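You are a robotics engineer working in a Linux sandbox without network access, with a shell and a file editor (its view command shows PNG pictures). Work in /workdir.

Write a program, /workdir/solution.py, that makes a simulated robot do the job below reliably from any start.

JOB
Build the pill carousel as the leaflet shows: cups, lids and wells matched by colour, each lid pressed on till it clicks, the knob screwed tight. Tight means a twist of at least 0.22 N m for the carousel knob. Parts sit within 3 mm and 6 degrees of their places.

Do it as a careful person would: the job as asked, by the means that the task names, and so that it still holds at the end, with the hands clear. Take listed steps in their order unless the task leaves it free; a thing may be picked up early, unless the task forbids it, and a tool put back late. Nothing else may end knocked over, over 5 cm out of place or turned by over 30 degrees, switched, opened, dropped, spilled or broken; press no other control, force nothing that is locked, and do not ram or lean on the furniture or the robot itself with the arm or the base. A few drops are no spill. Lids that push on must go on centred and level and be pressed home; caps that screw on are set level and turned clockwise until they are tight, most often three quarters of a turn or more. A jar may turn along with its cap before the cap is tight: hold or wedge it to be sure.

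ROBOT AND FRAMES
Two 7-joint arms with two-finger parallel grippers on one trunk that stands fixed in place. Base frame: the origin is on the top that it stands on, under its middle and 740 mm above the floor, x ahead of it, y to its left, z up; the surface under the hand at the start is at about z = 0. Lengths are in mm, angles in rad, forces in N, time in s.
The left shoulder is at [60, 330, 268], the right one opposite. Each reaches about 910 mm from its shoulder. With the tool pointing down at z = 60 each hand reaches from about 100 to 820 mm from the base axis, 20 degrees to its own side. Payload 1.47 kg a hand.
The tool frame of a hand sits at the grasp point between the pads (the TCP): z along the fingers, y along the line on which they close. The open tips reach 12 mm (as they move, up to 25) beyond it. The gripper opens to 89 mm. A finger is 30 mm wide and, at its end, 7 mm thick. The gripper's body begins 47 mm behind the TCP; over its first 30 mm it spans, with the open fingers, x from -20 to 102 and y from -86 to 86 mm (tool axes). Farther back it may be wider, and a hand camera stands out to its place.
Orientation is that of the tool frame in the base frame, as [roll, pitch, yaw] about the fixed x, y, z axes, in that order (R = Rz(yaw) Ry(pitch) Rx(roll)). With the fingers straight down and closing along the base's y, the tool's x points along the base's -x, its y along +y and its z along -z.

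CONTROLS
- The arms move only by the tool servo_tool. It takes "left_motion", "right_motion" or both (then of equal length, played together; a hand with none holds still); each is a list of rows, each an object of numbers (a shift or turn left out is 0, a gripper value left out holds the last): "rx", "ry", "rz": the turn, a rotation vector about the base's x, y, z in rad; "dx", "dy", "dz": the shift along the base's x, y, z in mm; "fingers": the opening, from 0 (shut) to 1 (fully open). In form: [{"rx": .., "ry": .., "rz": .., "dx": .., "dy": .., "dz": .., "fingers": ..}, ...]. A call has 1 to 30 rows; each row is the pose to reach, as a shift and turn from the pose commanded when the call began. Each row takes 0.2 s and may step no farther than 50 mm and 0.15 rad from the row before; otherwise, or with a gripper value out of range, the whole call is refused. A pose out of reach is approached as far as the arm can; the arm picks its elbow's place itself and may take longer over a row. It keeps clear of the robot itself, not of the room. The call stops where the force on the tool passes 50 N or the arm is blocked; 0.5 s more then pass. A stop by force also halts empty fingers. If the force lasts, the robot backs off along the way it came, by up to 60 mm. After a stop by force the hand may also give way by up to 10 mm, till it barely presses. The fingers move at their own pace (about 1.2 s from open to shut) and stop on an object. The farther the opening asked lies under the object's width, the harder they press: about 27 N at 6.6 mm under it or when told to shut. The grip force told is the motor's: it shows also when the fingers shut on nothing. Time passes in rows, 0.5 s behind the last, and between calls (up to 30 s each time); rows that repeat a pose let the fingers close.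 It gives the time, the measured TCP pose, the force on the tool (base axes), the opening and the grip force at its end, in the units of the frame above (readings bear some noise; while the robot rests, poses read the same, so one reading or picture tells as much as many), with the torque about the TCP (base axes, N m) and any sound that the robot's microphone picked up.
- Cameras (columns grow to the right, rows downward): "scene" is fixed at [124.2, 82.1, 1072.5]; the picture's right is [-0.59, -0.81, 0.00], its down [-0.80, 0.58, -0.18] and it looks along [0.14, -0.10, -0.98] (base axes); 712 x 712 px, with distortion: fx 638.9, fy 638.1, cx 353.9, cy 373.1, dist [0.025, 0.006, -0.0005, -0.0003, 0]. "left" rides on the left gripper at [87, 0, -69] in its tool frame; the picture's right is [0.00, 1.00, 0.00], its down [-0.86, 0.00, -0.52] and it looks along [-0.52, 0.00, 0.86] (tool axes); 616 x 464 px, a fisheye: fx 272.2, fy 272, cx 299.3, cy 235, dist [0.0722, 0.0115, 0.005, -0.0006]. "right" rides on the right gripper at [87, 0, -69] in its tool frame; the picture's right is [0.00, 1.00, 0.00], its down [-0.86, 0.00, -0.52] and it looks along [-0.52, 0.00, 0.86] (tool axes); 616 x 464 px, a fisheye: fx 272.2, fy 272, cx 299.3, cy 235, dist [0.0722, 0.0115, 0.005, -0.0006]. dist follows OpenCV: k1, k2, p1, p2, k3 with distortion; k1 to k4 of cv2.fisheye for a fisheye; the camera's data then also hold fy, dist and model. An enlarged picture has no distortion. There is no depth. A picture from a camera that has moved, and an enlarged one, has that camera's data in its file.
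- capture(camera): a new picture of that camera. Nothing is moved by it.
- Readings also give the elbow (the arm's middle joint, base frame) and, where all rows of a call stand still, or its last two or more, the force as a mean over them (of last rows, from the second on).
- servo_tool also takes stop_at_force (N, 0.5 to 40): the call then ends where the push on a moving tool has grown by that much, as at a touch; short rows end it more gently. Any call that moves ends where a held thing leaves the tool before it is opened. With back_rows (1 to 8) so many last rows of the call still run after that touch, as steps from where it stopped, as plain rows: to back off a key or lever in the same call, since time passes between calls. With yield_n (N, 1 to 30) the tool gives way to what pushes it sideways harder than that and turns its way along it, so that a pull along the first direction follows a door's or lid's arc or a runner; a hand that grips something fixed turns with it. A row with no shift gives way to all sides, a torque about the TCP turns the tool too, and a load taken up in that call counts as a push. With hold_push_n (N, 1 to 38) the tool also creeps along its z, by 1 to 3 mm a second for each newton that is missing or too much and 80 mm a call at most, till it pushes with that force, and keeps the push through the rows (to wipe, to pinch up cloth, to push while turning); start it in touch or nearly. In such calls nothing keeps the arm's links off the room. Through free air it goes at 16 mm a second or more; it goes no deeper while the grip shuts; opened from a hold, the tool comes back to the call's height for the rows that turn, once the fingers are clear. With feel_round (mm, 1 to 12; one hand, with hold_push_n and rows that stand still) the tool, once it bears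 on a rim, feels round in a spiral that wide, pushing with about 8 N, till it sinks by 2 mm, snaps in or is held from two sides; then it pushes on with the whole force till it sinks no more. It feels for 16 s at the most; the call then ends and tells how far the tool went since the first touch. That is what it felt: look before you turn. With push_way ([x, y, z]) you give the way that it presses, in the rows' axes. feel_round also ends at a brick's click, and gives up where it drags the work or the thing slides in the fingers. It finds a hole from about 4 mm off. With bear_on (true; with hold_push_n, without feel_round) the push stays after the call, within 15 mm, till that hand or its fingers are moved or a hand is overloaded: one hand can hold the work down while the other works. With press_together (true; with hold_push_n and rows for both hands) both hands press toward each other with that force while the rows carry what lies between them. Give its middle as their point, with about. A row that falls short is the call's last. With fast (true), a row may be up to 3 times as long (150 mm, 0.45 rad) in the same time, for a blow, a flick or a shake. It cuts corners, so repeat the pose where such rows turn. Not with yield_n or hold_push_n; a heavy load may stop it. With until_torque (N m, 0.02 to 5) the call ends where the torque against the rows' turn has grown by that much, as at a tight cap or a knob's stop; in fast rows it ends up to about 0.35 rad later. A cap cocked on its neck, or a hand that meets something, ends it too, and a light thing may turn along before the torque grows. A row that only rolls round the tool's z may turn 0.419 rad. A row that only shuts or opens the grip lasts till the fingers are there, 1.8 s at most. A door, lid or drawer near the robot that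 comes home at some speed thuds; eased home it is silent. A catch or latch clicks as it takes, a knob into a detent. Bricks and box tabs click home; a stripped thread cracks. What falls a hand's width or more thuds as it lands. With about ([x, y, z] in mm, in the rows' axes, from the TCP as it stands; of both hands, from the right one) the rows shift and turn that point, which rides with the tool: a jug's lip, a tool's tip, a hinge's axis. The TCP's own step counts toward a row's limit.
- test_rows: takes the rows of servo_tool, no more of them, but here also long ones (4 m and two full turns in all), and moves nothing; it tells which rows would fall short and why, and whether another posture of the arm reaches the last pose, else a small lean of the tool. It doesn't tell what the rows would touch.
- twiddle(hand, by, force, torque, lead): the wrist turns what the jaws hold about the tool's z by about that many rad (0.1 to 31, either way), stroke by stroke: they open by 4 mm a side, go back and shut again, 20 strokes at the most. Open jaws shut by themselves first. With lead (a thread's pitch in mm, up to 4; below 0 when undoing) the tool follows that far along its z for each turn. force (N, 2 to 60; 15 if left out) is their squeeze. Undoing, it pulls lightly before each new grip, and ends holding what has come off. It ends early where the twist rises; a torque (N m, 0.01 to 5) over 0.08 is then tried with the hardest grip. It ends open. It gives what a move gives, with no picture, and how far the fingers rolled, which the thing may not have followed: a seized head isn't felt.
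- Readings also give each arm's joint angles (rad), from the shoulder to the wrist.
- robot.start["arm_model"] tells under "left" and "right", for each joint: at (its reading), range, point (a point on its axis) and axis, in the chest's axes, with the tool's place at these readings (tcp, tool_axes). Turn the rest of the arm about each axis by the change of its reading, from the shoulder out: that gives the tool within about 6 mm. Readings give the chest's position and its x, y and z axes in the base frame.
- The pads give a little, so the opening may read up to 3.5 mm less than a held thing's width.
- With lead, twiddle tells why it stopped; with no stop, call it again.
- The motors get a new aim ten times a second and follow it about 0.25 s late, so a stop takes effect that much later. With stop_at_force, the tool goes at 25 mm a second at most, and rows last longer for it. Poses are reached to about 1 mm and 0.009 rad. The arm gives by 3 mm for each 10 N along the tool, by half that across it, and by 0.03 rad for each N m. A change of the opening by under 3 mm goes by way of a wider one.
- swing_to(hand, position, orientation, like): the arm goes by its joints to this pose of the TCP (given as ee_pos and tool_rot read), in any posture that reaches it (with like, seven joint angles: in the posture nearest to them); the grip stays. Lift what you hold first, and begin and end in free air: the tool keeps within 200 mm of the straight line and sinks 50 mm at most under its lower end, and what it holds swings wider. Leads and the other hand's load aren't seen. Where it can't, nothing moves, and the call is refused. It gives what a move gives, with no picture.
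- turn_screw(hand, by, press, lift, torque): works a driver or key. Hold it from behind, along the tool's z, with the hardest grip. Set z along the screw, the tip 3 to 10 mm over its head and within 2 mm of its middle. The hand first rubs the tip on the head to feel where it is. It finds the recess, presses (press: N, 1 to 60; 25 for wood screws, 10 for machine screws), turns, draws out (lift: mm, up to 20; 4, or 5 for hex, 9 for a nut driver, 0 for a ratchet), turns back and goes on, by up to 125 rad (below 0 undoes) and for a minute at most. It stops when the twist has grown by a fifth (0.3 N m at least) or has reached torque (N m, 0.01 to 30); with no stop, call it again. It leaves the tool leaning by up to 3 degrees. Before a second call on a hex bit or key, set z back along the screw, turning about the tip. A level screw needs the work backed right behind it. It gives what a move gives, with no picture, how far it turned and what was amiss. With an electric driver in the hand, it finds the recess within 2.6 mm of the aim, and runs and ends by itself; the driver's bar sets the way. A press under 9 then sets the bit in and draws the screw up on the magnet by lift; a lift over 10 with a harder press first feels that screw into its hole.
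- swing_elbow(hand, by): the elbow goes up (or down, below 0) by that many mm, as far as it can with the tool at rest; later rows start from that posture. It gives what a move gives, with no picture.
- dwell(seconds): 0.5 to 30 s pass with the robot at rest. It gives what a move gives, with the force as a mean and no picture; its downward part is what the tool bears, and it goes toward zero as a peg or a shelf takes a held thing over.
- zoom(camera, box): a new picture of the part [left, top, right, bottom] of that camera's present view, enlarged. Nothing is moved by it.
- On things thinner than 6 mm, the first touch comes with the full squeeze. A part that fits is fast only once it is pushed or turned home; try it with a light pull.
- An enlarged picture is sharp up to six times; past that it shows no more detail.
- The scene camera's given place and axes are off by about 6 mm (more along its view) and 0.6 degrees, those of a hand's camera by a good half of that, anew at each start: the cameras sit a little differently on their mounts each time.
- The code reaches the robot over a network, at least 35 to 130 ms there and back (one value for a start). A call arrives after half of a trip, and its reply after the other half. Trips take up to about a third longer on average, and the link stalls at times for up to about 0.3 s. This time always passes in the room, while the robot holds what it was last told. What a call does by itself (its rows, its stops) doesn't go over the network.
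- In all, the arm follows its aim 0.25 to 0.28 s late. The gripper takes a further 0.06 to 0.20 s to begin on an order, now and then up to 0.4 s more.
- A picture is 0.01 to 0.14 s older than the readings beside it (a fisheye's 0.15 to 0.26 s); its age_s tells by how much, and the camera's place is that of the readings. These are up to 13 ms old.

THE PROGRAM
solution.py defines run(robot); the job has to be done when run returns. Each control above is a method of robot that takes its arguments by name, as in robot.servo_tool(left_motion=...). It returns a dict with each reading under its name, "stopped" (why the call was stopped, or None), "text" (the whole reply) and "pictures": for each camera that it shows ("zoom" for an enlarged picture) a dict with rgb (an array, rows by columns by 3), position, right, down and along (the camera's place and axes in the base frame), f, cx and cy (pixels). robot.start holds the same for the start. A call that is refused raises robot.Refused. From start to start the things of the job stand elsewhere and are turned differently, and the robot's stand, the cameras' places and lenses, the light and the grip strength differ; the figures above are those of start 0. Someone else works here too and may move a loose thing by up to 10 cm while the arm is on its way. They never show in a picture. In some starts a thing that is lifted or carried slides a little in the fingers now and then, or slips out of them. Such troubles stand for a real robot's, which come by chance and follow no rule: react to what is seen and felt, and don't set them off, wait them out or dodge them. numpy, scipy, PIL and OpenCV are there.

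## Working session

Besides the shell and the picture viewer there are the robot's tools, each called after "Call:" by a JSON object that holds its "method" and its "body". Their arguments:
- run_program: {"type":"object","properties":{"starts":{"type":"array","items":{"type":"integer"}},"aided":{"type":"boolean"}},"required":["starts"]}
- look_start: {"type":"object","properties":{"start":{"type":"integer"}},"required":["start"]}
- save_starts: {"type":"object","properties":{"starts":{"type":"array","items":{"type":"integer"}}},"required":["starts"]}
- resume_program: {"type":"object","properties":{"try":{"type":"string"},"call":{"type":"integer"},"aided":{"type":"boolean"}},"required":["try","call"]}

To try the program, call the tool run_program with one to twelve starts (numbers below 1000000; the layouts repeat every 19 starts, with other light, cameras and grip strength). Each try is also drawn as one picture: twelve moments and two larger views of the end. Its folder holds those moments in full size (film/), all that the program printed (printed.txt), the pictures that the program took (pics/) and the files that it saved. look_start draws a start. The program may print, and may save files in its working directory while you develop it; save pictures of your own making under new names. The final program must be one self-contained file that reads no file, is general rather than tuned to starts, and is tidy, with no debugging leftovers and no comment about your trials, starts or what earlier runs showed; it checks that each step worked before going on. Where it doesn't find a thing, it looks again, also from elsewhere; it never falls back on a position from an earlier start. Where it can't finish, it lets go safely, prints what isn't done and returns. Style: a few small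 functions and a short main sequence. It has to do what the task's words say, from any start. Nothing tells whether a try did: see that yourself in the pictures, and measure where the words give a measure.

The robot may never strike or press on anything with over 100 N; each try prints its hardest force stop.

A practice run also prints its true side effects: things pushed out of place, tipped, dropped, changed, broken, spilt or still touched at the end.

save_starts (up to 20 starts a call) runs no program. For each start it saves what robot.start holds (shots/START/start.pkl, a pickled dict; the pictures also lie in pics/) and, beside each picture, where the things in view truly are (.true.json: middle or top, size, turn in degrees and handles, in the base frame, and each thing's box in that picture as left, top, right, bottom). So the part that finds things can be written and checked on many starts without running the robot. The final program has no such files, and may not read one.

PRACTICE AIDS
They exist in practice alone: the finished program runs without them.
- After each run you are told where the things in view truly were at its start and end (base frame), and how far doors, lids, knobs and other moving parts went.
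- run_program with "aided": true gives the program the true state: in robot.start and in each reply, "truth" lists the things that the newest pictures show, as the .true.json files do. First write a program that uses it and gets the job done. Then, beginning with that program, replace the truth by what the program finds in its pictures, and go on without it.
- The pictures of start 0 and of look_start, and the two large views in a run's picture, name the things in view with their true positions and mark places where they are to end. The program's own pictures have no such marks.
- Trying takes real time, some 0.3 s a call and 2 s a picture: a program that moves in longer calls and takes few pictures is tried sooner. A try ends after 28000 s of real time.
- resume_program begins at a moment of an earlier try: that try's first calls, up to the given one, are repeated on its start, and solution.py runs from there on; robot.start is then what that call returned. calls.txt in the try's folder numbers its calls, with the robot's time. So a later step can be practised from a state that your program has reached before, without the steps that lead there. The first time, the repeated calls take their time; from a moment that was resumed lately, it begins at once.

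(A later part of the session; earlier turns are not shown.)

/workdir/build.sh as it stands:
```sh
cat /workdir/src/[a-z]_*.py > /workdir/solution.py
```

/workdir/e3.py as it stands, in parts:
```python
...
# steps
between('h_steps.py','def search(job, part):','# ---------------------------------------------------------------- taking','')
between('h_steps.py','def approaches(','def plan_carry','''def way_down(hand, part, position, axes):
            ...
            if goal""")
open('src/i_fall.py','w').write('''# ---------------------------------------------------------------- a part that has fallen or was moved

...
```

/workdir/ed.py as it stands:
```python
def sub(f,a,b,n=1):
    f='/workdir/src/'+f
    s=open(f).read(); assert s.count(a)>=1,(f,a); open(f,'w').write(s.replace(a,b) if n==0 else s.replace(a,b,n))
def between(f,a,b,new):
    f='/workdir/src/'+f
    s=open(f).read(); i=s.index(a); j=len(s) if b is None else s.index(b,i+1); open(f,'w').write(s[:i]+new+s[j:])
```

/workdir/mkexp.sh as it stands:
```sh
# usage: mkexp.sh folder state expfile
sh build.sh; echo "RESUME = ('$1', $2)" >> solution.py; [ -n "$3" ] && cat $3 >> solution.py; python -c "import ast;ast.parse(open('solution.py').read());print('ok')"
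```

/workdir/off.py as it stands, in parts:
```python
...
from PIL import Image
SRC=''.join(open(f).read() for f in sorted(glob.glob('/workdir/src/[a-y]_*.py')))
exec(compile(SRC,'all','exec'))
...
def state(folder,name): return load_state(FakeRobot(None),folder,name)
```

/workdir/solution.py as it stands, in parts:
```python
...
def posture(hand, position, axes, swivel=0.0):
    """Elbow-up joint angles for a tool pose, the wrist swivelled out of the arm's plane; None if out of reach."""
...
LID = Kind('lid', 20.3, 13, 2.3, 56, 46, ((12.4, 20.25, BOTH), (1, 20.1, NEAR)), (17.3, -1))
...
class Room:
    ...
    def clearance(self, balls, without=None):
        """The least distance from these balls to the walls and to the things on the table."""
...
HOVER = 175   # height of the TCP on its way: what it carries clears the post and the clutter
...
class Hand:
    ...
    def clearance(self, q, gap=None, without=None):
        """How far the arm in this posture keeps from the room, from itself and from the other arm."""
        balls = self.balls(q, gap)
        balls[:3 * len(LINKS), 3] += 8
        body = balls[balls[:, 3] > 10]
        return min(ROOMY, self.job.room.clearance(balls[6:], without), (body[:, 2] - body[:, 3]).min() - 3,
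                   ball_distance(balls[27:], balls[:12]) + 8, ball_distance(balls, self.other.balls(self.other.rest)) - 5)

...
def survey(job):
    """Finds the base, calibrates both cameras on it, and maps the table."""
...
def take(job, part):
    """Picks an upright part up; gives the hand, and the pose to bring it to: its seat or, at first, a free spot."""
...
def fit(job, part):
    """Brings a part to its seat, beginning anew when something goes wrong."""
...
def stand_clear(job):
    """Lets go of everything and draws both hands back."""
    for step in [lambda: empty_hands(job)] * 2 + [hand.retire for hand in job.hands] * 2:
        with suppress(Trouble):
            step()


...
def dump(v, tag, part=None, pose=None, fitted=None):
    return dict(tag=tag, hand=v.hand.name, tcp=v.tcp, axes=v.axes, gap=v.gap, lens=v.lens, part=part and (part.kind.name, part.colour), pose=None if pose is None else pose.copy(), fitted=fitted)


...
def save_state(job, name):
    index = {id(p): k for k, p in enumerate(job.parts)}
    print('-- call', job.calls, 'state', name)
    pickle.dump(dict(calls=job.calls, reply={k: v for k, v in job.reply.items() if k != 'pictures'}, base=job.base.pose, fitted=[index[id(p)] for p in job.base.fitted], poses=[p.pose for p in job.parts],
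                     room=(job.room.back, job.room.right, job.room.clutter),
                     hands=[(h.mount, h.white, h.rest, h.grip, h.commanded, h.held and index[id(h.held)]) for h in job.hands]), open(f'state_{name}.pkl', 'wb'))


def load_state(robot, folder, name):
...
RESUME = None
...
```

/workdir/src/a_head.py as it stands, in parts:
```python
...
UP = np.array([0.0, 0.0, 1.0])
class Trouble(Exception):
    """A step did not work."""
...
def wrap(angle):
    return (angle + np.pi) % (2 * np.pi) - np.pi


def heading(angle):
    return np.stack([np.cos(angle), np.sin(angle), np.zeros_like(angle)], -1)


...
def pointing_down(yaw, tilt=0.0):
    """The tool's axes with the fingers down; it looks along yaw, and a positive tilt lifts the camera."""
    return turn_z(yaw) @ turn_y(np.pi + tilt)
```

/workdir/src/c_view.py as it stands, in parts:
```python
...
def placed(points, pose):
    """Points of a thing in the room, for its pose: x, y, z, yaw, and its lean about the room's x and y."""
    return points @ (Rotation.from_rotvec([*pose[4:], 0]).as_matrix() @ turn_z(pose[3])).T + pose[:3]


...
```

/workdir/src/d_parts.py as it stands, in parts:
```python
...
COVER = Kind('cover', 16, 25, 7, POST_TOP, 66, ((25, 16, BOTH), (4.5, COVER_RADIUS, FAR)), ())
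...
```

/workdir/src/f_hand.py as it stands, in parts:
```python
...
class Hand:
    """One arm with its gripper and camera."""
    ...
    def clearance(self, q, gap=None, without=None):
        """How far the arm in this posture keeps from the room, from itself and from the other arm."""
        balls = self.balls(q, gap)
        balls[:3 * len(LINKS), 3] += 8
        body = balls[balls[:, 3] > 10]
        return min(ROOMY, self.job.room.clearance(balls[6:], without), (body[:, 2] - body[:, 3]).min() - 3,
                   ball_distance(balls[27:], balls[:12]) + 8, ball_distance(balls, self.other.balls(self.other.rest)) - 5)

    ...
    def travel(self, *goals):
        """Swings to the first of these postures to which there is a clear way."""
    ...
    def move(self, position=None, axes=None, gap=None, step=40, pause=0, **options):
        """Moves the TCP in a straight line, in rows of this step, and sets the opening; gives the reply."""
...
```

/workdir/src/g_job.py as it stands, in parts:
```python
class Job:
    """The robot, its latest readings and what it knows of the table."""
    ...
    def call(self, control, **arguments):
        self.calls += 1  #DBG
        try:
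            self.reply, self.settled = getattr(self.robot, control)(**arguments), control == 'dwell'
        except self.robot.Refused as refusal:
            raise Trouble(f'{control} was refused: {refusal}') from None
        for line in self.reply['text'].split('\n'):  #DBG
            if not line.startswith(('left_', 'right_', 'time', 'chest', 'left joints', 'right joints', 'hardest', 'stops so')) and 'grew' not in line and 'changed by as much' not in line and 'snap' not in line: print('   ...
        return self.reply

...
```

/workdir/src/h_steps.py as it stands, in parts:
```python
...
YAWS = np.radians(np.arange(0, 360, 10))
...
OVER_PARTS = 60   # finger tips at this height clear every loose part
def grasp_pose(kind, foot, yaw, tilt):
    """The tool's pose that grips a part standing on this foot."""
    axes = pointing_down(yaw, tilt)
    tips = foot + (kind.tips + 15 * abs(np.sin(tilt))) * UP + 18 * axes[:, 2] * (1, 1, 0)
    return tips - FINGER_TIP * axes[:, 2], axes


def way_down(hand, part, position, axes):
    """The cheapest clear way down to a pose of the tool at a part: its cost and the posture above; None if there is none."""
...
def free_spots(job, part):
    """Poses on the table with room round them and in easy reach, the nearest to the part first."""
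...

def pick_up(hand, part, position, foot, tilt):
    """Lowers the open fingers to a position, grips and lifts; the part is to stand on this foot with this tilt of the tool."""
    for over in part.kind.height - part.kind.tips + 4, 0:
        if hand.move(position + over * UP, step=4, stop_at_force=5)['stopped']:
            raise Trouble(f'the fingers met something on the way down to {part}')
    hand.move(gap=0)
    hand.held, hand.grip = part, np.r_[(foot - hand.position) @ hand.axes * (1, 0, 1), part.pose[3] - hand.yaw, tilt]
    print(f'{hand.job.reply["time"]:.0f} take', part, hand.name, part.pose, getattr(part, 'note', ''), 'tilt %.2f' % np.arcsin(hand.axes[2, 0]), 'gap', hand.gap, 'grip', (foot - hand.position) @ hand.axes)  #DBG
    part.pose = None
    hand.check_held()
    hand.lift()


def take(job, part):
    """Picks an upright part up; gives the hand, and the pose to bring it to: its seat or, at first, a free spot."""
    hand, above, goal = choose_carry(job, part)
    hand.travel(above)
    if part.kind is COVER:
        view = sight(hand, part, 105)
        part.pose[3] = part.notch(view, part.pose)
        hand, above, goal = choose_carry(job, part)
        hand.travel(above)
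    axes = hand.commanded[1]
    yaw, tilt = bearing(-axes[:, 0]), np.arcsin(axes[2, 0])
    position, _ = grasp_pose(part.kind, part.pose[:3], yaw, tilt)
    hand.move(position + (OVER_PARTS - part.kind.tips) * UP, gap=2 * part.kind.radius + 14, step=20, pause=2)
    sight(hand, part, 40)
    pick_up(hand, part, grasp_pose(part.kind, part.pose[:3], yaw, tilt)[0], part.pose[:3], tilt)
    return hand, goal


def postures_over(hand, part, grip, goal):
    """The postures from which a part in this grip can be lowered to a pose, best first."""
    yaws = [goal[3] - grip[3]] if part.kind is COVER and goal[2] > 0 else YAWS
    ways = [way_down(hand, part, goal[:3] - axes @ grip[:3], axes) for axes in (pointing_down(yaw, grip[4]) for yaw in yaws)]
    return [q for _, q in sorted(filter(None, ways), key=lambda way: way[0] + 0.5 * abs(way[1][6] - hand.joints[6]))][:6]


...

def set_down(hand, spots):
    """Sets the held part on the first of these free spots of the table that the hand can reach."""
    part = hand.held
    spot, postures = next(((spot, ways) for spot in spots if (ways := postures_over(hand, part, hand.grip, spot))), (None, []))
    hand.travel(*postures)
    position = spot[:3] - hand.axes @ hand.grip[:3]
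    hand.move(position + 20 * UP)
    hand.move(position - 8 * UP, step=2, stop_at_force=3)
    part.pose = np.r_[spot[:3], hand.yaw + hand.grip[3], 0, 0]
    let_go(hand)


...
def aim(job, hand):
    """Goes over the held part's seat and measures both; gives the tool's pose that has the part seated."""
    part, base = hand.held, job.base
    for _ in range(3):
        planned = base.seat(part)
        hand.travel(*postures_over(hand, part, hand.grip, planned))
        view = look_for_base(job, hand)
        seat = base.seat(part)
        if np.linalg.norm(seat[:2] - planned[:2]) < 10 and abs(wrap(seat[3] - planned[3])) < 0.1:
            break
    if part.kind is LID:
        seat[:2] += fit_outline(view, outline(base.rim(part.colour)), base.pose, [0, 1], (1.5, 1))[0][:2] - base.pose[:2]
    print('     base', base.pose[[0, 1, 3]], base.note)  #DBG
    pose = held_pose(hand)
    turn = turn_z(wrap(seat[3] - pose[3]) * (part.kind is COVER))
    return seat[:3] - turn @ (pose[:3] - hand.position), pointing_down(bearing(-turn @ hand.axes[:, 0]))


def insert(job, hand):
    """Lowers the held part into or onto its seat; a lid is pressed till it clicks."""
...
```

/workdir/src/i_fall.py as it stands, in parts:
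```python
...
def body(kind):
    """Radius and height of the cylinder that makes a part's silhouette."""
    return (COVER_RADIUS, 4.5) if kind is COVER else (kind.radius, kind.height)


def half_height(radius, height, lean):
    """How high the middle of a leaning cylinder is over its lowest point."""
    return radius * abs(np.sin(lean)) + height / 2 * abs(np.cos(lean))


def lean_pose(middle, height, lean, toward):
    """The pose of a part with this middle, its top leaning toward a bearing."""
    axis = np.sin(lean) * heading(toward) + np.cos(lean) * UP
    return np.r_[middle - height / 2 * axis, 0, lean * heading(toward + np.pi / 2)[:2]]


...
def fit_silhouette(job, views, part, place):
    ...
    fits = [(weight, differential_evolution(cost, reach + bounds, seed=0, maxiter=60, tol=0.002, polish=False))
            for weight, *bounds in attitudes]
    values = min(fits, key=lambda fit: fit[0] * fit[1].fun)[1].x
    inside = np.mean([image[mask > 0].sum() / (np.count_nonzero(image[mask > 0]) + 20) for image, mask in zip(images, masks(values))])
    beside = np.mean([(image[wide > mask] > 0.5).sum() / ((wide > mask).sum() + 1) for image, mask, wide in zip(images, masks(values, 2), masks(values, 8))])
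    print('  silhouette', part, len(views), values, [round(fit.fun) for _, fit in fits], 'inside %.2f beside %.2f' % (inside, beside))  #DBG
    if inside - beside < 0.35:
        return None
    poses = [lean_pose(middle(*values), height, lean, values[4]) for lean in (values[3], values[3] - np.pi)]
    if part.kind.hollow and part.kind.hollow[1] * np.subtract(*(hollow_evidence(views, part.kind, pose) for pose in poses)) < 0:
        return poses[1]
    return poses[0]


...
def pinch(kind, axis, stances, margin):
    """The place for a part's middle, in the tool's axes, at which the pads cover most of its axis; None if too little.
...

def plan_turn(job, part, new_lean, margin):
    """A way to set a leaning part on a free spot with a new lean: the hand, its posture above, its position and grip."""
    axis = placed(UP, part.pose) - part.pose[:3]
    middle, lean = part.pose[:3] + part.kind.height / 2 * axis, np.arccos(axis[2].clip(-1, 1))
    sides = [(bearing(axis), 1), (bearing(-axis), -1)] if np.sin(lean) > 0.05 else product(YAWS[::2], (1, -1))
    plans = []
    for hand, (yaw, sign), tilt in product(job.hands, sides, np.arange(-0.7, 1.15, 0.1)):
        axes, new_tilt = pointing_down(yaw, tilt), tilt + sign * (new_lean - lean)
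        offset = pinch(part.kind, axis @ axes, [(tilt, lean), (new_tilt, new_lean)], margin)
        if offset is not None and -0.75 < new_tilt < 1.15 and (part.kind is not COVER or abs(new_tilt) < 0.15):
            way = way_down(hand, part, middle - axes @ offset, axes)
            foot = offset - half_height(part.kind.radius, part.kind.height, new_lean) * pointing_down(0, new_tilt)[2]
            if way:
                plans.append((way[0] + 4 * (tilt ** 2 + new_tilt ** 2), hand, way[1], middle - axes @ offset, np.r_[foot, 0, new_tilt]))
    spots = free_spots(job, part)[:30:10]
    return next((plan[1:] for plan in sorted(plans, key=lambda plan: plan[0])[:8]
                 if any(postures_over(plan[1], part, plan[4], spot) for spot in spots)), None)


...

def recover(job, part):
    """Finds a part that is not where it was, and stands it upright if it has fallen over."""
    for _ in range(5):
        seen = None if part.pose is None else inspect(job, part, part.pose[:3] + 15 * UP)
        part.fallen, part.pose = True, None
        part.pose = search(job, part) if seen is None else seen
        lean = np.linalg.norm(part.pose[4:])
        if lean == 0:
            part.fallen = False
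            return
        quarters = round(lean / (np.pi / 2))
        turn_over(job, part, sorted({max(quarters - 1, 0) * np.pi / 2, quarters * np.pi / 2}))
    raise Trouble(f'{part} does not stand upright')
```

```bash
cd /workdir; cp -r src old/src5; cat > /tmp/e.py <<'E'
import sys; sys.path.insert(0,'/workdir')
from ed import *
sub('h_steps.py','''def postures_over(hand, part, grip, goal):
    """The postures from which a part in this grip can be lowered to a pose, best first."""
    yaws = [goal[3] - grip[3]] if part.kind is COVER and goal[2] > 0 else YAWS
    ways = [way_down(hand, part, goal[:3] - axes @ grip[:3], axes) for axes in (pointing_down(yaw, grip[4]) for yaw in yaws)]
''','''def postures_over(hand, part, grip, goal, yaws=YAWS):
    """The postures from which a part in this grip can be lowered to a goal, with one of these yaws; best first."""
    ways = [way_down(hand, part, goal[:3] - axes @ grip[:3], axes) for axes in (pointing_down(yaw - grip[3], grip[4]) for yaw in yaws)]
''')
sub('h_steps.py','def set_down(hand, spots):','def set_down(hand, spots, yaws=YAWS):')
sub('h_steps.py','postures_over(hand, part, hand.grip, spot))','postures_over(hand, part, hand.grip, spot, yaws))')
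sub('h_steps.py','hand.travel(*postures_over(hand, part, hand.grip, planned))','hand.travel(*postures_over(hand, part, hand.grip, planned, [planned[3]] if part.kind is COVER else YAWS + hand.grip[3]))')
sub('i_fall.py','''np.r_[middle - height / 2 * axis, 0, lean''','''np.r_[middle - height / 2 * axis, toward, lean''')
sub('i_fall.py','''poses = [lean_pose(middle(*values), height, lean, values[4]) for lean in (values[3], values[3] - np.pi)]''','''poses = [lean_pose(middle(*values), height, *way) for way in (values[3:], (np.pi - values[3], np.pi + values[4]))]''')
between('i_fall.py','def plan_turn(','def recover(','''def plan_turn(job, part, new_lean, spots, yaws=YAWS):
    """A way to set a part on one of these spots with a new lean: the hand, its posture above, its position and grip."""
    axis = placed(UP, part.pose) - part.pose[:3]
    middle, lean = part.pose[:3] + part.kind.height / 2 * axis, np.linalg.norm(part.pose[4:])
    sides = [(part.pose[3], 1), (part.pose[3] + np.pi, -1)] if np.sin(lean) > 0.15 else list(product(YAWS[::2], (1, -1)))
    for margin in (2, 8, 14)[:1 + 2 * (middle[2] > half_height(part.kind.radius, part.kind.height, lean) + 1)]:
        plans = []
        for hand, (yaw, sign), tilt in product(job.hands, sides, np.arange(-0.7, 1.15, 0.1)):
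            axes, new_tilt = pointing_down(yaw, tilt), tilt + sign * (new_lean - lean)
            offset = pinch(part.kind, axis @ axes, [(tilt, lean), (new_tilt, new_lean)], margin) if -0.75 < new_tilt < 1.15 else None
            if offset is not None and (part.kind is not COVER or abs(new_tilt) < 0.15):
                way = way_down(hand, part, middle - axes @ offset, axes)
                foot = offset - half_height(part.kind.radius, part.kind.height, new_lean) * pointing_down(0, new_tilt)[2]
                if way:
                    plans.append((way[0] + 4 * (tilt ** 2 + new_tilt ** 2), hand, way[1], middle - axes @ offset,
                                  np.r_[foot, part.pose[3] - yaw, new_tilt]))
        for _, hand, above, position, grip in sorted(plans, key=lambda plan: plan[0])[:8]:
            if any(postures_over(hand, part, grip, spot, yaws) for spot in spots):
                return hand, above, position, grip
    return None


def plan_righting(job, part, spots):
    """A way to set a part down a quarter turn nearer to upright, or so nearly that it settles like that."""
    tipping = np.arctan2(part.kind.radius, part.kind.height / 2)
    new_lean, slack = (0, tipping / 2) if np.linalg.norm(part.pose[4:]) < 2.2 else (np.pi / 2, (np.pi / 2 - tipping) / 2)
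    return plan_turn(job, part, new_lean, spots) or plan_turn(job, part, new_lean + slack, spots)


def turn_over(job, part):
    """Brings a fallen part nearer to upright; where no hand can do that, it is first laid where one can."""
    spots, yaws = free_spots(job, part)[:40:10], YAWS
    plan = plan_righting(job, part, spots)
    lean = np.pi / 2 * max(round(np.linalg.norm(part.pose[4:]) / (np.pi / 2)), 1)
    middle = half_height(part.kind.radius, part.kind.height, lean) * UP
    for spot, yaw in () if plan else product(spots, job.random.permutation(YAWS[::4])):
        if (plan := plan_turn(job, part, lean, [spot], [yaw])) and plan_righting(
                job, replace(part, pose=lean_pose(spot[:3] + middle, part.kind.height, lean, yaw)), spots):
            spots, yaws = [spot], [yaw]
            break
        plan = None
    if plan is None:
        raise Trouble(f'no hand can reach {part} as it lies')
    hand, above, position, grip = plan
    print('  turn', part, hand.name, part.pose, 'grip', grip, 'relocate' if len(yaws) == 1 else '')  #DBG
    hand.travel(above)
    hand.move(position + OVER_PARTS * UP, gap=2 * part.kind.radius + 14, step=20, pause=2)
    pick_up(hand, part, position, position + hand.commanded[1] @ grip[:3], grip[4])
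    set_down(hand, spots, yaws)


''')
between('i_fall.py','        lean = np.linalg.norm(part.pose[4:])\n        if lean == 0',"    raise Trouble(f'{part} does not stand",'''        if not part.pose[4:].any():
            part.fallen = False
            return
        turn_over(job, part)
''')
E
python /tmp/e.py; export OMP_NUM_THREADS=1; cat > t10.py <<'E'
from off import *
import sys
job=state(sys.argv[1],0)
rng=np.random.default_rng(0)
class Stop(Exception): pass
def stop(*a): raise Stop()
Hand.travel=stop
for k in (0,3,8,16,18):
    part=job.parts[k]; home=part.pose.copy(); r,h=body(part.kind)
    for lean in (np.pi/2,np.pi)[:1+(k!=16)]:
        for toward in np.arange(0,6.2,np.pi/2) if lean<2 else [0]:
            part.pose=lean_pose(np.r_[home[:2],half_height(r,h,lean)],h,lean,toward)
            t=time.time(); res=None
            try: turn_over(job,part)
            except Stop: pass
            except Trouble as e: print(e)
            print('%.1fs'%(time.time()-t))
    part.pose=home
E
python t10.py 029_start19 | paste - -
```

```text
  turn the green cup left [313.   304.    17.     0.     0.     1.57] grip [-18.43   0.    26.07  -3.14   1.07] 	1.8s
  turn the green cup left [334.   283.    17.     1.57  -1.57   0.  ] grip [13.02  0.   35.57  0.   -0.63] 	1.6s
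  turn the green cup right [355.   304.    17.     3.14  -0.    -1.57] grip [-21.84   0.    28.1   -3.14   1.03] 	1.5s
  turn the green cup left [334.   325.    17.     4.71   1.57  -0.  ] grip [-18.43   0.    26.07  -3.14   1.07] 	1.8s
  turn the green cup right [334.   304.    42.     0.     0.     3.14] grip [10.57  0.   30.32 -4.54 -0.67] 	3.3s
  turn the red cup left [119.   234.    17.     0.     0.     1.57] grip [-17.33   0.    28.86  -3.14   0.97] 	1.6s
  turn the red cup left [140.   213.    17.     1.57  -1.57   0.  ] grip [ 9.6   0.   31.03  0.   -0.6 ] relocate	2.5s
  turn the red cup left [161.   234.    17.     3.14  -0.    -1.57] grip [ 8.15  0.   30.92  0.   -0.5 ] relocate	2.3s
  turn the red cup left [140.   255.    17.     4.71   1.57  -0.  ] grip [-17.33   0.    28.86  -3.14   0.97] 	1.0s
  turn the red cup left [140.   234.    42.     0.     0.     3.14] grip [-15.     0.    27.95  -2.09   0.87] 	3.7s
  turn the green lid right [ 221.5  -244.     20.3     0.      0.      1.57] grip [-17.36   0.    24.67  -3.14   0.97] 	0.9s
  turn the green lid right [ 228.   -250.5    20.3     1.57   -1.57    0.  ] grip [-17.36   0.    24.67  -3.14   0.97] 	0.9s
  turn the green lid right [ 234.5  -244.     20.3     3.14   -0.     -1.57] grip [ 4.03  0.   34.9   0.   -0.2 ] relocate	5.4s
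  turn the green lid right [ 228.   -237.5    20.3     4.71    1.57   -0.  ] grip [ 0.69  0.   32.2   0.   -0.04] 	2.5s
  turn the green lid left [ 228.   -244.     13.      0.      0.      3.14] grip [ 0.62  0.   38.9  -1.4  -0.67] 	2.2s
  turn the white sleeve left [400.    72.    12.     0.     0.     1.57] grip [-19.46   0.    35.68  -3.14   0.97] 	1.0s
  turn the white sleeve right [426.    46.    12.     1.57  -1.57   0.  ] grip [-19.46   0.    35.68  -3.14   0.97] 	0.9s
  turn the white sleeve left [452.    72.    12.     3.14  -0.    -1.57] grip [11.03  0.   41.19  0.   -0.65] 	1.6s
  turn the white sleeve right [426.    98.    12.     4.71   1.57  -0.  ] grip [12.16  0.   42.37  0.   -0.67] 	1.1s
  turn the black knob left [ 141.5  -196.     16.7     0.      0.      1.57] grip [ 8.53  0.   32.22  0.   -0.67] 	1.2s
  turn the black knob right [ 152.   -206.5    16.7     1.57   -1.57    0.  ] grip [-14.67   0.    28.93  -3.14   0.97] 	1.0s
  turn the black knob right [ 162.5  -196.     16.7     3.14   -0.     -1.57] grip [ 6.5   0.   30.38  0.   -0.4 ] relocate	2.9s
  turn the black knob right [ 152.   -185.5    16.7     4.71    1.57   -0.  ] grip [ 4.94  0.   30.95  0.   -0.3 ] relocate	2.7s
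  turn the black knob right [ 152.   -196.     21.      0.      0.      3.14] grip [-11.78   0.    33.43  -4.19   0.97] 	3.9s
```

```bash
cd /workdir; cat > /tmp/e.py <<'E'
import sys; sys.path.insert(0,'/workdir')
from ed import *
between('i_fall.py','def plan_turn(','def plan_righting(','''def plan_turn(job, part, new_lean, spots, yaws=YAWS):
    """A way to set a part on one of these spots with a new lean: the hand, its posture above, its position and grip."""
    kind, axis, lean = part.kind, placed(UP, part.pose) - part.pose[:3], np.linalg.norm(part.pose[4:])
    middle = part.pose[:3] + kind.height / 2 * axis
    turns = [(yaw, wrap(new - np.arctan2(axis @ heading(yaw), axis[2])), np.pi * (new < 0))
             for yaw in part.pose[3] + YAWS[::2] for new in {new_lean, -new_lean} if abs(axis @ heading(yaw + np.pi / 2)) < 0.15]
    for margin in (2, 8, 14)[:3 if middle[2] > half_height(*body(kind), lean) + 1 else 1]:
        plans = []
        for hand, (yaw, turn, about), tilt in product(job.hands, turns, np.arange(-0.7, 1.15, 0.1)):
            axes, new_tilt = pointing_down(yaw, tilt), tilt + turn
            offset = pinch(kind, axis @ axes, [(tilt, lean), (new_tilt, new_lean)], margin) if -0.75 < new_tilt < 1.15 else None
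            way = offset is not None and way_down(hand, part, middle - axes @ offset, axes)
            if way:
                foot = offset - half_height(kind.radius, kind.height, new_lean) * pointing_down(0, new_tilt)[2]
                plans.append((way[0] + 4 * (tilt ** 2 + new_tilt ** 2), hand, way[1], middle - axes @ offset, np.r_[foot, about, new_tilt]))
        for _, hand, above, position, grip in sorted(plans, key=lambda plan: plan[0])[:8]:
            if any(postures_over(hand, part, grip, spot, yaws) for spot in spots):
                return hand, above, position, grip
    return None


''')
sub('h_steps.py','''def pick_up(hand, part, position, foot, tilt):
    """Lowers the open fingers to a position, grips and lifts; the part is to stand on this foot with this tilt of the tool."""''','''def pick_up(hand, part, position, grip):
    """Lowers the open fingers to a position, takes the part in this grip and lifts it."""''')
sub('h_steps.py','''np.r_[(foot - hand.position) @ hand.axes * (1, 0, 1), part.pose[3] - hand.yaw, tilt]
''','''grip + np.r_[(position - hand.position) @ hand.axes * (1, 0, 1), 0, 0]
''')
sub('h_steps.py',"'grip', (foot - hand.position) @ hand.axes)","'grip', hand.grip)")
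sub('h_steps.py','''    pick_up(hand, part, grasp_pose(part.kind, part.pose[:3], yaw, tilt)[0], part.pose[:3], tilt)
''','''    position, _ = grasp_pose(part.kind, part.pose[:3], yaw, tilt)
    pick_up(hand, part, position, np.r_[(part.pose[:3] - position) @ axes, part.pose[3] - yaw, tilt])
''')
sub('i_fall.py','pick_up(hand, part, position, position + hand.commanded[1] @ grip[:3], grip[4])','pick_up(hand, part, position, grip)')
E
python /tmp/e.py; export OMP_NUM_THREADS=1; python t10.py 029_start19 | paste - - | cut -c1-150 | head -12; grep -n "grip\[3\]" src/*.py | cut -c1-220; cat shots/0/pics/*scene*.true.json | head -c 1200
```

```text
  turn the green cup left [313.   304.    17.     0.     0.     1.57] grip [-18.43   0.    26.07   0.     1.07] 	1.6s
  turn the green cup left [334.   283.    17.     1.57  -1.57   0.  ] grip [13.02  0.   35.57  0.   -0.63] 	1.7s
  turn the green cup right [355.   304.    17.     3.14  -0.    -1.57] grip [-21.84   0.    28.1    3.14   1.03] 	1.6s
  turn the green cup left [334.   325.    17.     4.71   1.57  -0.  ] grip [-18.43   0.    26.07   0.     1.07] 	1.5s
  turn the green cup right [334.   304.    42.     0.     0.     3.14] grip [10.57  0.   30.32  0.   -0.67] 	3.4s
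  turn the red cup left [119.   234.    17.     0.     0.     1.57] grip [-17.33   0.    28.86   0.     0.97] 	1.5s
  turn the red cup left [140.   213.    17.     1.57  -1.57   0.  ] grip [ 9.6   0.   31.03  0.   -0.6 ] relocate	2.4s
  turn the red cup left [161.   234.    17.     3.14  -0.    -1.57] grip [ 8.15  0.   30.92  0.   -0.5 ] relocate	2.3s
  turn the red cup left [140.   255.    17.     4.71   1.57  -0.  ] grip [-17.33   0.    28.86   0.     0.97] 	1.0s
  turn the red cup left [140.   234.    42.     0.     0.     3.14] grip [-15.     0.    27.95   3.14   0.87] 	3.5s
  turn the green lid right [ 221.5  -244.     20.3     0.      0.      1.57] grip [-17.36   0.    24.67   0.     0.97] 	0.8s
  turn the green lid right [ 228.   -250.5    20.3     1.57   -1.57    0.  ] grip [-17.36   0.    24.67   0.     0.97] 	0.8s
src/h_steps.py:197:    ways = [way_down(hand, part, goal[:3] - axes @ grip[:3], axes) for axes in (pointing_down(yaw - grip[3], grip[4]) for yaw in yaws)]
src/h_steps.py:215:    part.pose = np.r_[spot[:3], hand.yaw + hand.grip[3], 0, 0]
src/h_steps.py:245:    expected = np.r_[hand.position + hand.axes @ hand.grip[:3], hand.yaw + hand.grip[3], 0, 0]
src/h_steps.py:260:        hand.travel(*postures_over(hand, part, hand.grip, planned, [planned[3]] if part.kind is COVER else YAWS + hand.grip[3]))
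{"time_s": 0.0, "things": [{"name": "carousel base", "centre": [345.0, -71.0, 50.0], "size": [212.0, 212.0, 100.0], "yaw": -92.0, "tilt": 0, "foot_top_z": [0.0, 100.0], "box": [284, 268, 407, 389]}, {"name": "red pill cup", "centre": [139.0, 234.0, 21.0], "size": [34.0, 34.0, 42.0], "yaw": 34.0, "tilt": 0, "foot_top_z": [0.0, 42.0], "box": [255, 525, 279, 549]}, {"name": "orange pill cup", "centre": [453.0, 241.0, 21.0], "size": [34.0, 34.0, 42.0], "yaw": 56.0, "tilt": 0, "foot_top_z": [0.0, 42.0], "box": [142, 371, 170, 394]}, {"name": "yellow pill cup", "centre": [427.0, 150.0, 21.0], "size": [34.0, 34.0, 42.0], "yaw": -79.0, "tilt": 0, "foot_top_z": [0.0, 42.0], "box": [197, 351, 223, 376]}, {"name": "green pill cup", "centre": [333.0, 305.0, 21.0], "size": [34.0, 34.0, 42.0], "yaw": 80.0, "tilt": 0, "foot_top_z": [0.0, 42.0], "box": [154, 453, 176, 468]}, {"name": "blue pill cup", "centre": [303.0, 86.0, 21.0], "size": [34.0, 34.0, 42.0], "yaw": -69.0, "tilt": 0, "foot_top_z": [0.0, 42.0], "box": [273, 388, 295, 412]}, {"name": "purple pill cup", "centre": [187.0, 19.0, 21.0], "size": [34.0, 34.0, 42.0], "yaw": -49.0, "tilt": 0, "foot_top_z": [0.0, 42.0], "box": [348, 421, 370,
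```

```bash
cd /workdir; sed -i "s/'hardest', 'stops so'))/'hardest', 'stops so', 'head pan'))/" src/g_job.py; cat > exp_drop.py <<'E'


def tell(job, part, where):
    for thing in job.robot.last or []:
        if part.colour in thing['name'] and part.kind.name == thing['name'].split()[-1] or part.colour in ('white', 'black') and part.kind.name in thing['name']:
            print('  TRUTH', where, {k: thing.get(k) for k in ('name', 'centre', 'yaw', 'tilt', 'foot_top_z')})
            return thing


_inspect = inspect
def inspect(job, part, place):
    n = len(job.log)
    pose = _inspect(job, part, place)
    truth = tell(job, part, 'inspect')
    for d in job.log[n:]: d['truth'] = truth
    if pose is not None: print('  FOUND middle', placed(UP * body(part.kind)[1] / 2, pose), 'lean %.0f toward %.0f' % (np.degrees(np.linalg.norm(pose[4:])), np.degrees(wrap(pose[3]))))
    return pose


def drop(job, part, mode, rng):
    hand = None
    if mode == 'flip':
        plan = plan_turn(job, part, np.pi / 2, free_spots(job, part)[:40:10])
        if plan:
            hand, above, position, grip = plan
            hand.travel(above)
            hand.move(position + OVER_PARTS * UP, gap=2 * part.kind.radius + 14, step=20, pause=2)
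            pick_up(hand, part, position, grip)
            t0 = np.arcsin(hand.axes[2, 0]); tilt = t0 + np.sign(grip[4] - t0) * (2.3 if grip[4] > t0 else 2.1)
    if hand is None:
        hand, goal = take(job, part)
        tilt = 1.35 if mode in ('side', 'flip') else rng.uniform(-0.3, 0.3)
    spots = free_spots(job, part)[:60:3]
    for k in range(400):
        spot = spots[rng.integers(len(spots))][:3] + (125 + k / 8) * UP
        if mode == 'base':
            spot = job.base.pose[:3] + rng.uniform(30, 100) * heading(rng.uniform(0, 7)) + HOVER * UP
        q = posture(hand, spot, pointing_down(rng.uniform(-4, 4), tilt), rng.uniform(-1, 1))
        if q is not None and hand.clearance(q) > 8:
            with suppress(Trouble):
                hand.travel(q)
                break
    print('DROP', part, mode, spot, 'tilt %.2f' % tilt)
    hand.move(gap=89, pause=6)


def run(robot):
    class Proxy:
        last = None
        def __getattr__(self, what):
            f = getattr(robot, what)
            if what not in ('zoom', 'capture'): return f
            def g(**k):
                r = f(**k); self.last = r.get('truth'); return r
            return g
    t0 = time.time()
    job = load_state(Proxy(), *RESUME) if RESUME else Job(Proxy())
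    rng = np.random.default_rng(int(abs(job.hands[0].position[0]) * 10) + SEED)
    try:
        if not RESUME:
            survey(job)
        for part in job.loose[:COUNT]:
            save_state(job, len(job.base.fitted))
            mode = MODES(job.parts.index(part), rng)
            try:
                if mode: drop(job, part, mode, rng)
            except Trouble as trouble:
                print('DROPPED', trouble)
            try:
                fit(job, part)
            except Trouble as trouble:
                print('TROUBLE', trouble)
                if part.kind is not LID: break
    finally:
        stand_clear(job)
        print('\n' * 3000 + 'END', job.reply['time'], time.time() - t0, len(job.base.fitted))
        pickle.dump(dict(start=job.robot.start, views=job.log, moves=job.moves, mounts={h.name: (h.mount, h.white) for h in job.hands}, base=job.base.pose), open('views.pkl', 'wb'))
E
sh mkexp.sh 029_start19 0 exp_drop.py; cat >> solution.py <<'E'
SEED, COUNT = 0, 4
MODES = lambda k, rng: ['side', 'flip', 'base', 'side'][k % 4]
E
```

```text
ok
```

Call:
{"method": "resume_program", "body": {"try": "029_start19", "call": 49, "aided": true}}

```text
start 19: the program ran to its end; ended at 200 s after 35 calls; force stops 0; side effects: none; picture: runs/030_start19/film.png
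truly, at the start (base frame, mm): carousel base middle [345.0, -71.0, 50.0], turned -92.0 degrees; red pill cup middle [139.0, 234.0, 21.0], turned 34.0 degrees; orange pill cup middle [453.0, 241.0, 21.0], turned 56.0 degrees; yellow pill cup middle [427.0, 150.0, 21.0], turned -79.0 degrees; green pill cup middle [333.0, 305.0, 21.0], turned 80.0 degrees; blue pill cup middle [303.0, 86.0, 21.0], turned -69.0 degrees; purple pill cup middle [187.0, 19.0, 21.0], turned -49.0 degrees; pink pill cup middle [339.0, 230.0, 21.0], turned -120.0 degrees; grey pill cup middle [205.0, 177.0, 21.0], turned -68.0 degrees; spacer sleeve middle [426.0, 72.0, 26.0], turned -103.0 degrees; carousel cover middle [651.0, 213.0, 13.0], turned 114.0 degrees; red cup lid middle [321.0, -248.0, 7.0], turned -90.0 degrees; orange cup lid middle [259.0, -318.0, 7.0], turned 105.0 degrees; yellow cup lid middle [387.0, -228.0, 7.0], turned -67.0 degrees; green cup lid middle [226.0, -246.0, 7.0], turned -155.0 degrees; blue cup lid middle [271.0, -391.0, 7.0], turned 24.0 degrees
truly, at the end (base frame, mm): carousel base middle [345.0, -71.0, 50.0], turned -92.0 degrees; red pill cup middle [139.0, 234.0, 21.0], turned 34.0 degrees; orange pill cup middle [453.0, 241.0, 21.0], turned 56.0 degrees; yellow pill cup middle [427.0, 150.0, 21.0], turned -79.0 degrees; green pill cup middle [365.0, 351.0, 21.0], turned 169.0 degrees; blue pill cup middle [303.0, 86.0, 21.0], turned -69.0 degrees; purple pill cup middle [187.0, 19.0, 21.0], turned -49.0 degrees; pink pill cup middle [339.0, 230.0, 21.0], turned -120.0 degrees; grey pill cup middle [205.0, 177.0, 21.0], turned -68.0 degrees; spacer sleeve middle [426.0, 72.0, 26.0], turned -103.0 degrees; carousel cover middle [651.0, 213.0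, 13.0], turned 114.0 degrees; red cup lid middle [321.0, -248.0, 7.0], turned -90.0 degrees; orange cup lid middle [259.0, -318.0, 7.0], turned 105.0 degrees; yellow cup lid middle [387.0, -228.0, 7.0], turned -67.0 degrees; green cup lid middle [226.0, -246.0, 7.0], turned -155.0 degrees; blue cup lid middle [271.0, -391.0, 7.0], turned 24.0 degrees






























































































































































































































































































































































































































































































































































































































































































































































































































































































































































































































































































































































































































































































































































































































































































































































































































































































































































































































































































































































































































































































































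






































































































































































































































































































































































































































END 127.2 207.95632076263428 0
```

```bash
cd /workdir; grep -v '^$' runs/030_start19/printed.txt | cut -c1-220
```

```text
-- call 49 state 0
115 take the green cup left [333.5  305.21   0.     0.     0.     0.  ] (0.87, 0.3) tilt 0.00 gap 33.9 grip [ 1.17  0.   45.6  -2.97  0.  ]
DROP the green cup side [305.   168.   174.88] tilt 1.35
   > 119.8 servo_tool heard: thud
DROPPED the green cup is not in the fingers
  places [(0.53, array([358., 360.,  12.]))]
  TRUTH inspect {'name': 'green pill cup', 'centre': [365.0, 351.0, 21.0], 'yaw': 169.0, 'tilt': 180, 'foot_top_z': [0.0, 42.0]}
  places [(0.52, array([358., 360.,  12.]))]
  places [(0.52, array([362., 356.,  12.]))]
  places [(0.52, array([362., 356.,  12.]))]
  places [(0.52, array([362., 356.,  12.]))]
AGAIN the green cup is not to be found
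  places []
  places [(0.3, array([362., 336.,  12.]))]
  TRUTH inspect {'name': 'green pill cup', 'centre': [365.0, 351.0, 21.0], 'yaw': 169.0, 'tilt': 180, 'foot_top_z': [0.0, 42.0]}
  places [(0.3, array([362., 336.,  12.]))]
  places [(0.3, array([362., 336.,  12.]))]
AGAIN the green cup is not to be found
  places []
  places [(0.3, array([362., 336.,  12.]))]
  TRUTH inspect {'name': 'green pill cup', 'centre': [365.0, 351.0, 21.0], 'yaw': 169.0, 'tilt': 180, 'foot_top_z': [0.0, 42.0]}
  places [(0.3, array([362., 336.,  12.]))]
  places [(0.3, array([362., 336.,  12.]))]
AGAIN the green cup is not to be found
  TRUTH inspect {'name': 'green pill cup', 'centre': [365.0, 351.0, 21.0], 'yaw': 169.0, 'tilt': 180, 'foot_top_z': [0.0, 42.0]}
  places []
  places [(0.29, array([362., 336.,  12.]))]
  TRUTH inspect {'name': 'green pill cup', 'centre': [365.0, 351.0, 21.0], 'yaw': 169.0, 'tilt': 180, 'foot_top_z': [0.0, 42.0]}
  places [(0.29, array([362., 336.,  12.]))]
  places [(0.29, array([362., 336.,  12.]))]
AGAIN the green cup is not to be found
  places []
  places [(0.3, array([362., 336.,  12.]))]
  TRUTH inspect {'name': 'green pill cup', 'centre': [365.0, 351.0, 21.0], 'yaw': 169.0, 'tilt': 180, 'foot_top_z': [0.0, 42.0]}
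  places [(0.3, array([362., 336.,  12.]))]
  places [(0.3, array([362., 336.,  12.]))]
AGAIN the green cup is not to be found
  places []
  places [(0.3, array([362., 336.,  12.]))]
  TRUTH inspect {'name': 'green pill cup', 'centre': [365.0, 351.0, 21.0], 'yaw': 169.0, 'tilt': 180, 'foot_top_z': [0.0, 42.0]}
  places [(0.3, array([362., 336.,  12.]))]
  places [(0.3, array([362., 336.,  12.]))]
AGAIN the green cup is not to be found
  TRUTH inspect {'name': 'green pill cup', 'centre': [365.0, 351.0, 21.0], 'yaw': 169.0, 'tilt': 180, 'foot_top_z': [0.0, 42.0]}
  places []
  places [(0.3, array([362., 336.,  12.]))]
  TRUTH inspect {'name': 'green pill cup', 'centre': [365.0, 351.0, 21.0], 'yaw': 169.0, 'tilt': 180, 'foot_top_z': [0.0, 42.0]}
  places [(0.3, array([362., 336.,  12.]))]
  places [(0.3, array([362., 336.,  12.]))]
AGAIN the green cup is not to be found
  places []
  places [(0.3, array([362., 336.,  12.]))]
  TRUTH inspect {'name': 'green pill cup', 'centre': [365.0, 351.0, 21.0], 'yaw': 169.0, 'tilt': 180, 'foot_top_z': [0.0, 42.0]}
  places [(0.3, array([362., 336.,  12.]))]
  places [(0.3, array([362., 336.,  12.]))]
AGAIN the green cup is not to be found
  places []
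  places [(0.3, array([362., 336.,  12.]))]
  TRUTH inspect {'name': 'green pill cup', 'centre': [365.0, 351.0, 21.0], 'yaw': 169.0, 'tilt': 180, 'foot_top_z': [0.0, 42.0]}
  places [(0.3, array([362., 336.,  12.]))]
  places [(0.3, array([362., 336.,  12.]))]
AGAIN the green cup is not to be found
TROUBLE the green cup could not be fitted: the green cup is not to be found
END 127.2 207.95632076263428 0
```

```bash
cd /workdir; sed -i 's/body = balls\[balls\[:, 3\] > 10\]/body = balls[6:][balls[6:, 3] > 10]/' src/f_hand.py; export OMP_NUM_THREADS=1; python t10.py 029_start19 | paste - - | cut -c1-150; sed -i "s/'\\\\n' \* 3000 + 'END'/'END'/" exp_drop.py; grep -n "'END'" exp_drop.py src/z_exp.py | cut -c1-150
```

```text
  turn the green cup left [313.   304.    17.     0.     0.     1.57] grip [-18.43   0.    26.07   0.     1.07] 	1.4s
  turn the green cup left [334.   283.    17.     1.57  -1.57   0.  ] grip [-21.84   0.    28.1    3.14   1.03] 	2.2s
  turn the green cup right [355.   304.    17.     3.14  -0.    -1.57] grip [-23.04   0.    25.85   3.14   1.13] 	1.8s
  turn the green cup right [334.   325.    17.     4.71   1.57  -0.  ] grip [-17.33   0.    28.86   0.     0.97] 	1.2s
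  turn the green cup left [334.   304.    42.     0.     0.     3.14] grip [-16.03   0.    26.6    3.14   0.97] 	4.0s
  turn the red cup left [119.   234.    17.     0.     0.     1.57] grip [-17.33   0.    28.86   0.     0.97] 	1.5s
  turn the red cup left [140.   213.    17.     1.57  -1.57   0.  ] grip [ 8.15  0.   30.92  0.   -0.5 ] relocate	4.1s
  turn the red cup left [161.   234.    17.     3.14  -0.    -1.57] grip [-8.15  0.   30.92  3.14  0.5 ] relocate	2.8s
  turn the red cup left [140.   255.    17.     4.71   1.57  -0.  ] grip [-17.33   0.    28.86   0.     0.97] 	1.1s
  turn the red cup left [140.   234.    42.     0.     0.     3.14] grip [-16.03   0.    26.6    3.14   0.97] 	3.4s
  turn the green lid right [ 221.5  -244.     20.3     0.      0.      1.57] grip [-17.7    0.    24.12   0.     1.07] 	0.8s
  turn the green lid right [ 228.   -250.5    20.3     1.57   -1.57    0.  ] grip [-17.7    0.    24.12   0.     1.07] 	0.7s
  turn the green lid right [ 234.5  -244.     20.3     3.14   -0.     -1.57] grip [ 4.03  0.   34.9   0.   -0.2 ] relocate	3.7s
  turn the green lid right [ 228.   -237.5    20.3     4.71    1.57   -0.  ] grip [ 0.69  0.   32.2   0.   -0.04] 	0.7s
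  turn the green lid left [ 228.   -244.     13.      0.      0.      3.14] grip [ 0.62  0.   38.9   0.   -0.67] 	2.1s
  turn the white sleeve left [400.    72.    12.     0.     0.     1.57] grip [-20.82   0.    32.47   0.     1.07] 	0.9s
  turn the white sleeve right [426.    46.    12.     1.57  -1.57   0.  ] grip [-19.46   0.    35.68   0.     0.97] 	0.8s
  turn the white sleeve left [452.    72.    12.     3.14  -0.    -1.57] grip [11.03  0.   41.19  0.   -0.65] 	1.4s
  turn the white sleeve right [426.    98.    12.     4.71   1.57  -0.  ] grip [12.16  0.   42.37  0.   -0.67] 	0.9s
  turn the black knob left [ 141.5  -196.     16.7     0.      0.      1.57] grip [-14.67   0.    28.93   0.     0.97] 	1.0s
  turn the black knob right [ 152.   -206.5    16.7     1.57   -1.57    0.  ] grip [-14.67   0.    28.93   0.     0.97] 	0.9s
  turn the black knob left [ 162.5  -196.     16.7     3.14   -0.     -1.57] grip [ 9.43  0.   30.78  0.   -0.6 ] relocate	2.7s
  turn the black knob right [ 152.   -185.5    16.7     4.71    1.57   -0.  ] grip [ 4.94  0.   30.95  0.   -0.3 ] relocate	2.2s
  turn the black knob right [ 152.   -196.     21.      0.      0.      3.14] grip [-11.78   0.    33.43   3.14   0.97] 	3.2s
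exp_drop.py:76:        print('END', job.reply['time'], time.time() - t0, len(job.base.fitted))
src/z_exp.py:47:        print('\n' * 3000 + 'END', job.reply['time'], time.time() - t0, len(job.base.fitted))
```

```bash
cd /workdir; sh mkexp.sh 029_start19 0 exp_drop.py; cat >> solution.py <<'E'
SEED, COUNT = 0, 4
MODES = lambda k, rng: ['side', 'flip', 'base', 'side'][k % 4]
E
```

```text
ok
```

Call:
{"method": "resume_program", "body": {"try": "029_start19", "call": 49, "aided": true}}

```text
start 19: the program ran to its end; ended at 740 s after 232 calls; force stops 0; side effects: none; picture: runs/031_start19/film.png
truly, at the start (base frame, mm): carousel base middle [345.0, -71.0, 50.0], turned -92.0 degrees; red pill cup middle [139.0, 234.0, 21.0], turned 34.0 degrees; orange pill cup middle [453.0, 241.0, 21.0], turned 56.0 degrees; yellow pill cup middle [427.0, 150.0, 21.0], turned -79.0 degrees; green pill cup middle [333.0, 305.0, 21.0], turned 80.0 degrees; blue pill cup middle [303.0, 86.0, 21.0], turned -69.0 degrees; purple pill cup middle [187.0, 19.0, 21.0], turned -49.0 degrees; pink pill cup middle [339.0, 230.0, 21.0], turned -120.0 degrees; grey pill cup middle [205.0, 177.0, 21.0], turned -68.0 degrees; spacer sleeve middle [426.0, 72.0, 26.0], turned -103.0 degrees; carousel cover middle [651.0, 213.0, 13.0], turned 114.0 degrees; red cup lid middle [321.0, -248.0, 7.0], turned -90.0 degrees; orange cup lid middle [259.0, -318.0, 7.0], turned 105.0 degrees; yellow cup lid middle [387.0, -228.0, 7.0], turned -67.0 degrees; green cup lid middle [226.0, -246.0, 7.0], turned -155.0 degrees; blue cup lid middle [271.0, -391.0, 7.0], turned 24.0 degrees
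truly, at the end (base frame, mm): carousel base middle [345.0, -71.0, 50.0], turned -92.0 degrees; red pill cup middle [139.0, 234.0, 21.0], turned 34.0 degrees; orange pill cup middle [453.0, 241.0, 21.0], turned 56.0 degrees; yellow pill cup middle [427.0, 150.0, 21.0], turned -79.0 degrees; green pill cup middle [534.0, -311.0, 17.0], turned -25.0 degrees; blue pill cup middle [303.0, 86.0, 21.0], turned -69.0 degrees; purple pill cup middle [187.0, 19.0, 21.0], turned -49.0 degrees; pink pill cup middle [339.0, 230.0, 21.0], turned -120.0 degrees; grey pill cup middle [205.0, 177.0, 21.0], turned -68.0 degrees; spacer sleeve middle [426.0, 72.0, 26.0], turned -103.0 degrees; carousel cover middle [651.0, 213.0, 13.0], turned 114.0 degrees; red cup lid middle [321.0, -248.0, 7.0], turned -90.0 degrees; orange cup lid middle [259.0, -318.0, 7.0], turned 105.0 degrees; yellow cup lid middle [387.0, -228.0, 7.0], turned -67.0 degrees; green cup lid middle [226.0, -246.0, 7.0], turned -155.0 degrees; blue cup lid middle [271.0, -391.0, 7.0], turned 24.0 degrees
     1.57    1.15] [-183, -263, -264] inside 0.74 beside 0.00
     hollow [0.79]
     hollow [0.44]
  TRUTH inspect {'name': 'green pill cup', 'centre': [534.0, -311.0, 17.0], 'yaw': -25.0, 'tilt': 90, 'foot_top_z': [-6.0, 40.0]}
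  FOUND middle [ 534.61 -311.35   17.  ] lean 90 toward 66
AGAIN no hand can reach the green cup as it lies
  silhouette the green cup 3 [ 534.22 -311.38    0.      1.57    1.14] [-171, -248, -248] inside 0.77 beside 0.00
     hollow [0.75]
     hollow [0.44]
  TRUTH inspect {'name': 'green pill cup', 'centre': [534.0, -311.0, 17.0], 'yaw': -25.0, 'tilt': 90, 'foot_top_z': [-6.0, 40.0]}
  FOUND middle [ 534.22 -311.38   17.  ] lean 90 toward 65
AGAIN no hand can reach the green cup as it lies
  silhouette the green cup 3 [ 534.37 -311.55    0.      1.57    1.12] [-171, -248, -249] inside 0.77 beside 0.00
     hollow [0.71]
     hollow [0.38]
  TRUTH inspect {'name': 'green pill cup', 'centre': [534.0, -311.0, 17.0], 'yaw': -25.0, 'tilt': 90, 'foot_top_z': [-6.0, 40.0]}
  FOUND middle [ 534.37 -311.55   17.  ] lean 90 toward 64
AGAIN no hand can reach the green cup as it lies
  places []
  places [(0.21, array([ 538., -288.,   12.])), (0.16, array([ 514., -320.,   12.]))]
  silhouette the green cup 3 [ 534.76 -311.25    0.      1.57    1.13] [-163, -242, -242] inside 0.75 beside 0.00
     hollow [0.81]
     hollow [0.48]
  TRUTH inspect {'name': 'green pill cup', 'centre': [534.0, -311.0, 17.0], 'yaw': -25.0, 'tilt': 90, 'foot_top_z': [-6.0, 40.0]}
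  FOUND middle [ 534.76 -311.25   17.  ] lean 90 toward 65
AGAIN no hand can reach the green cup as it lies
  silhouette the green cup 3 [ 534.43 -311.05    0.      1.57   -2.  ] [-169, -247, -246] inside 0.76 beside 0.00
     hollow [0.42]
     hollow [0.79]
  TRUTH inspect {'name': 'green pill cup', 'centre': [534.0, -311.0, 17.0], 'yaw': -25.0, 'tilt': 90, 'foot_top_z': [-6.0, 40.0]}
  FOUND middle [ 534.43 -311.05   17.  ] lean 90 toward 65
AGAIN no hand can reach the green cup as it lies
  silhouette the green cup 3 [ 534.44 -311.11    0.      1.57   -2.  ] [-170, -247, -246] inside 0.77 beside 0.00
     hollow [0.4]
     hollow [0.77]
  TRUTH inspect {'name': 'green pill cup', 'centre': [534.0, -311.0, 17.0], 'yaw': -25.0, 'tilt': 90, 'foot_top_z': [-6.0, 40.0]}
  FOUND middle [ 534.44 -311.11   17.  ] lean 90 toward 66
AGAIN no hand can reach the green cup as it lies
TROUBLE the green cup could not be fitted: no hand can reach the green cup as it lies
END 740.3 716.418021440506 0
```

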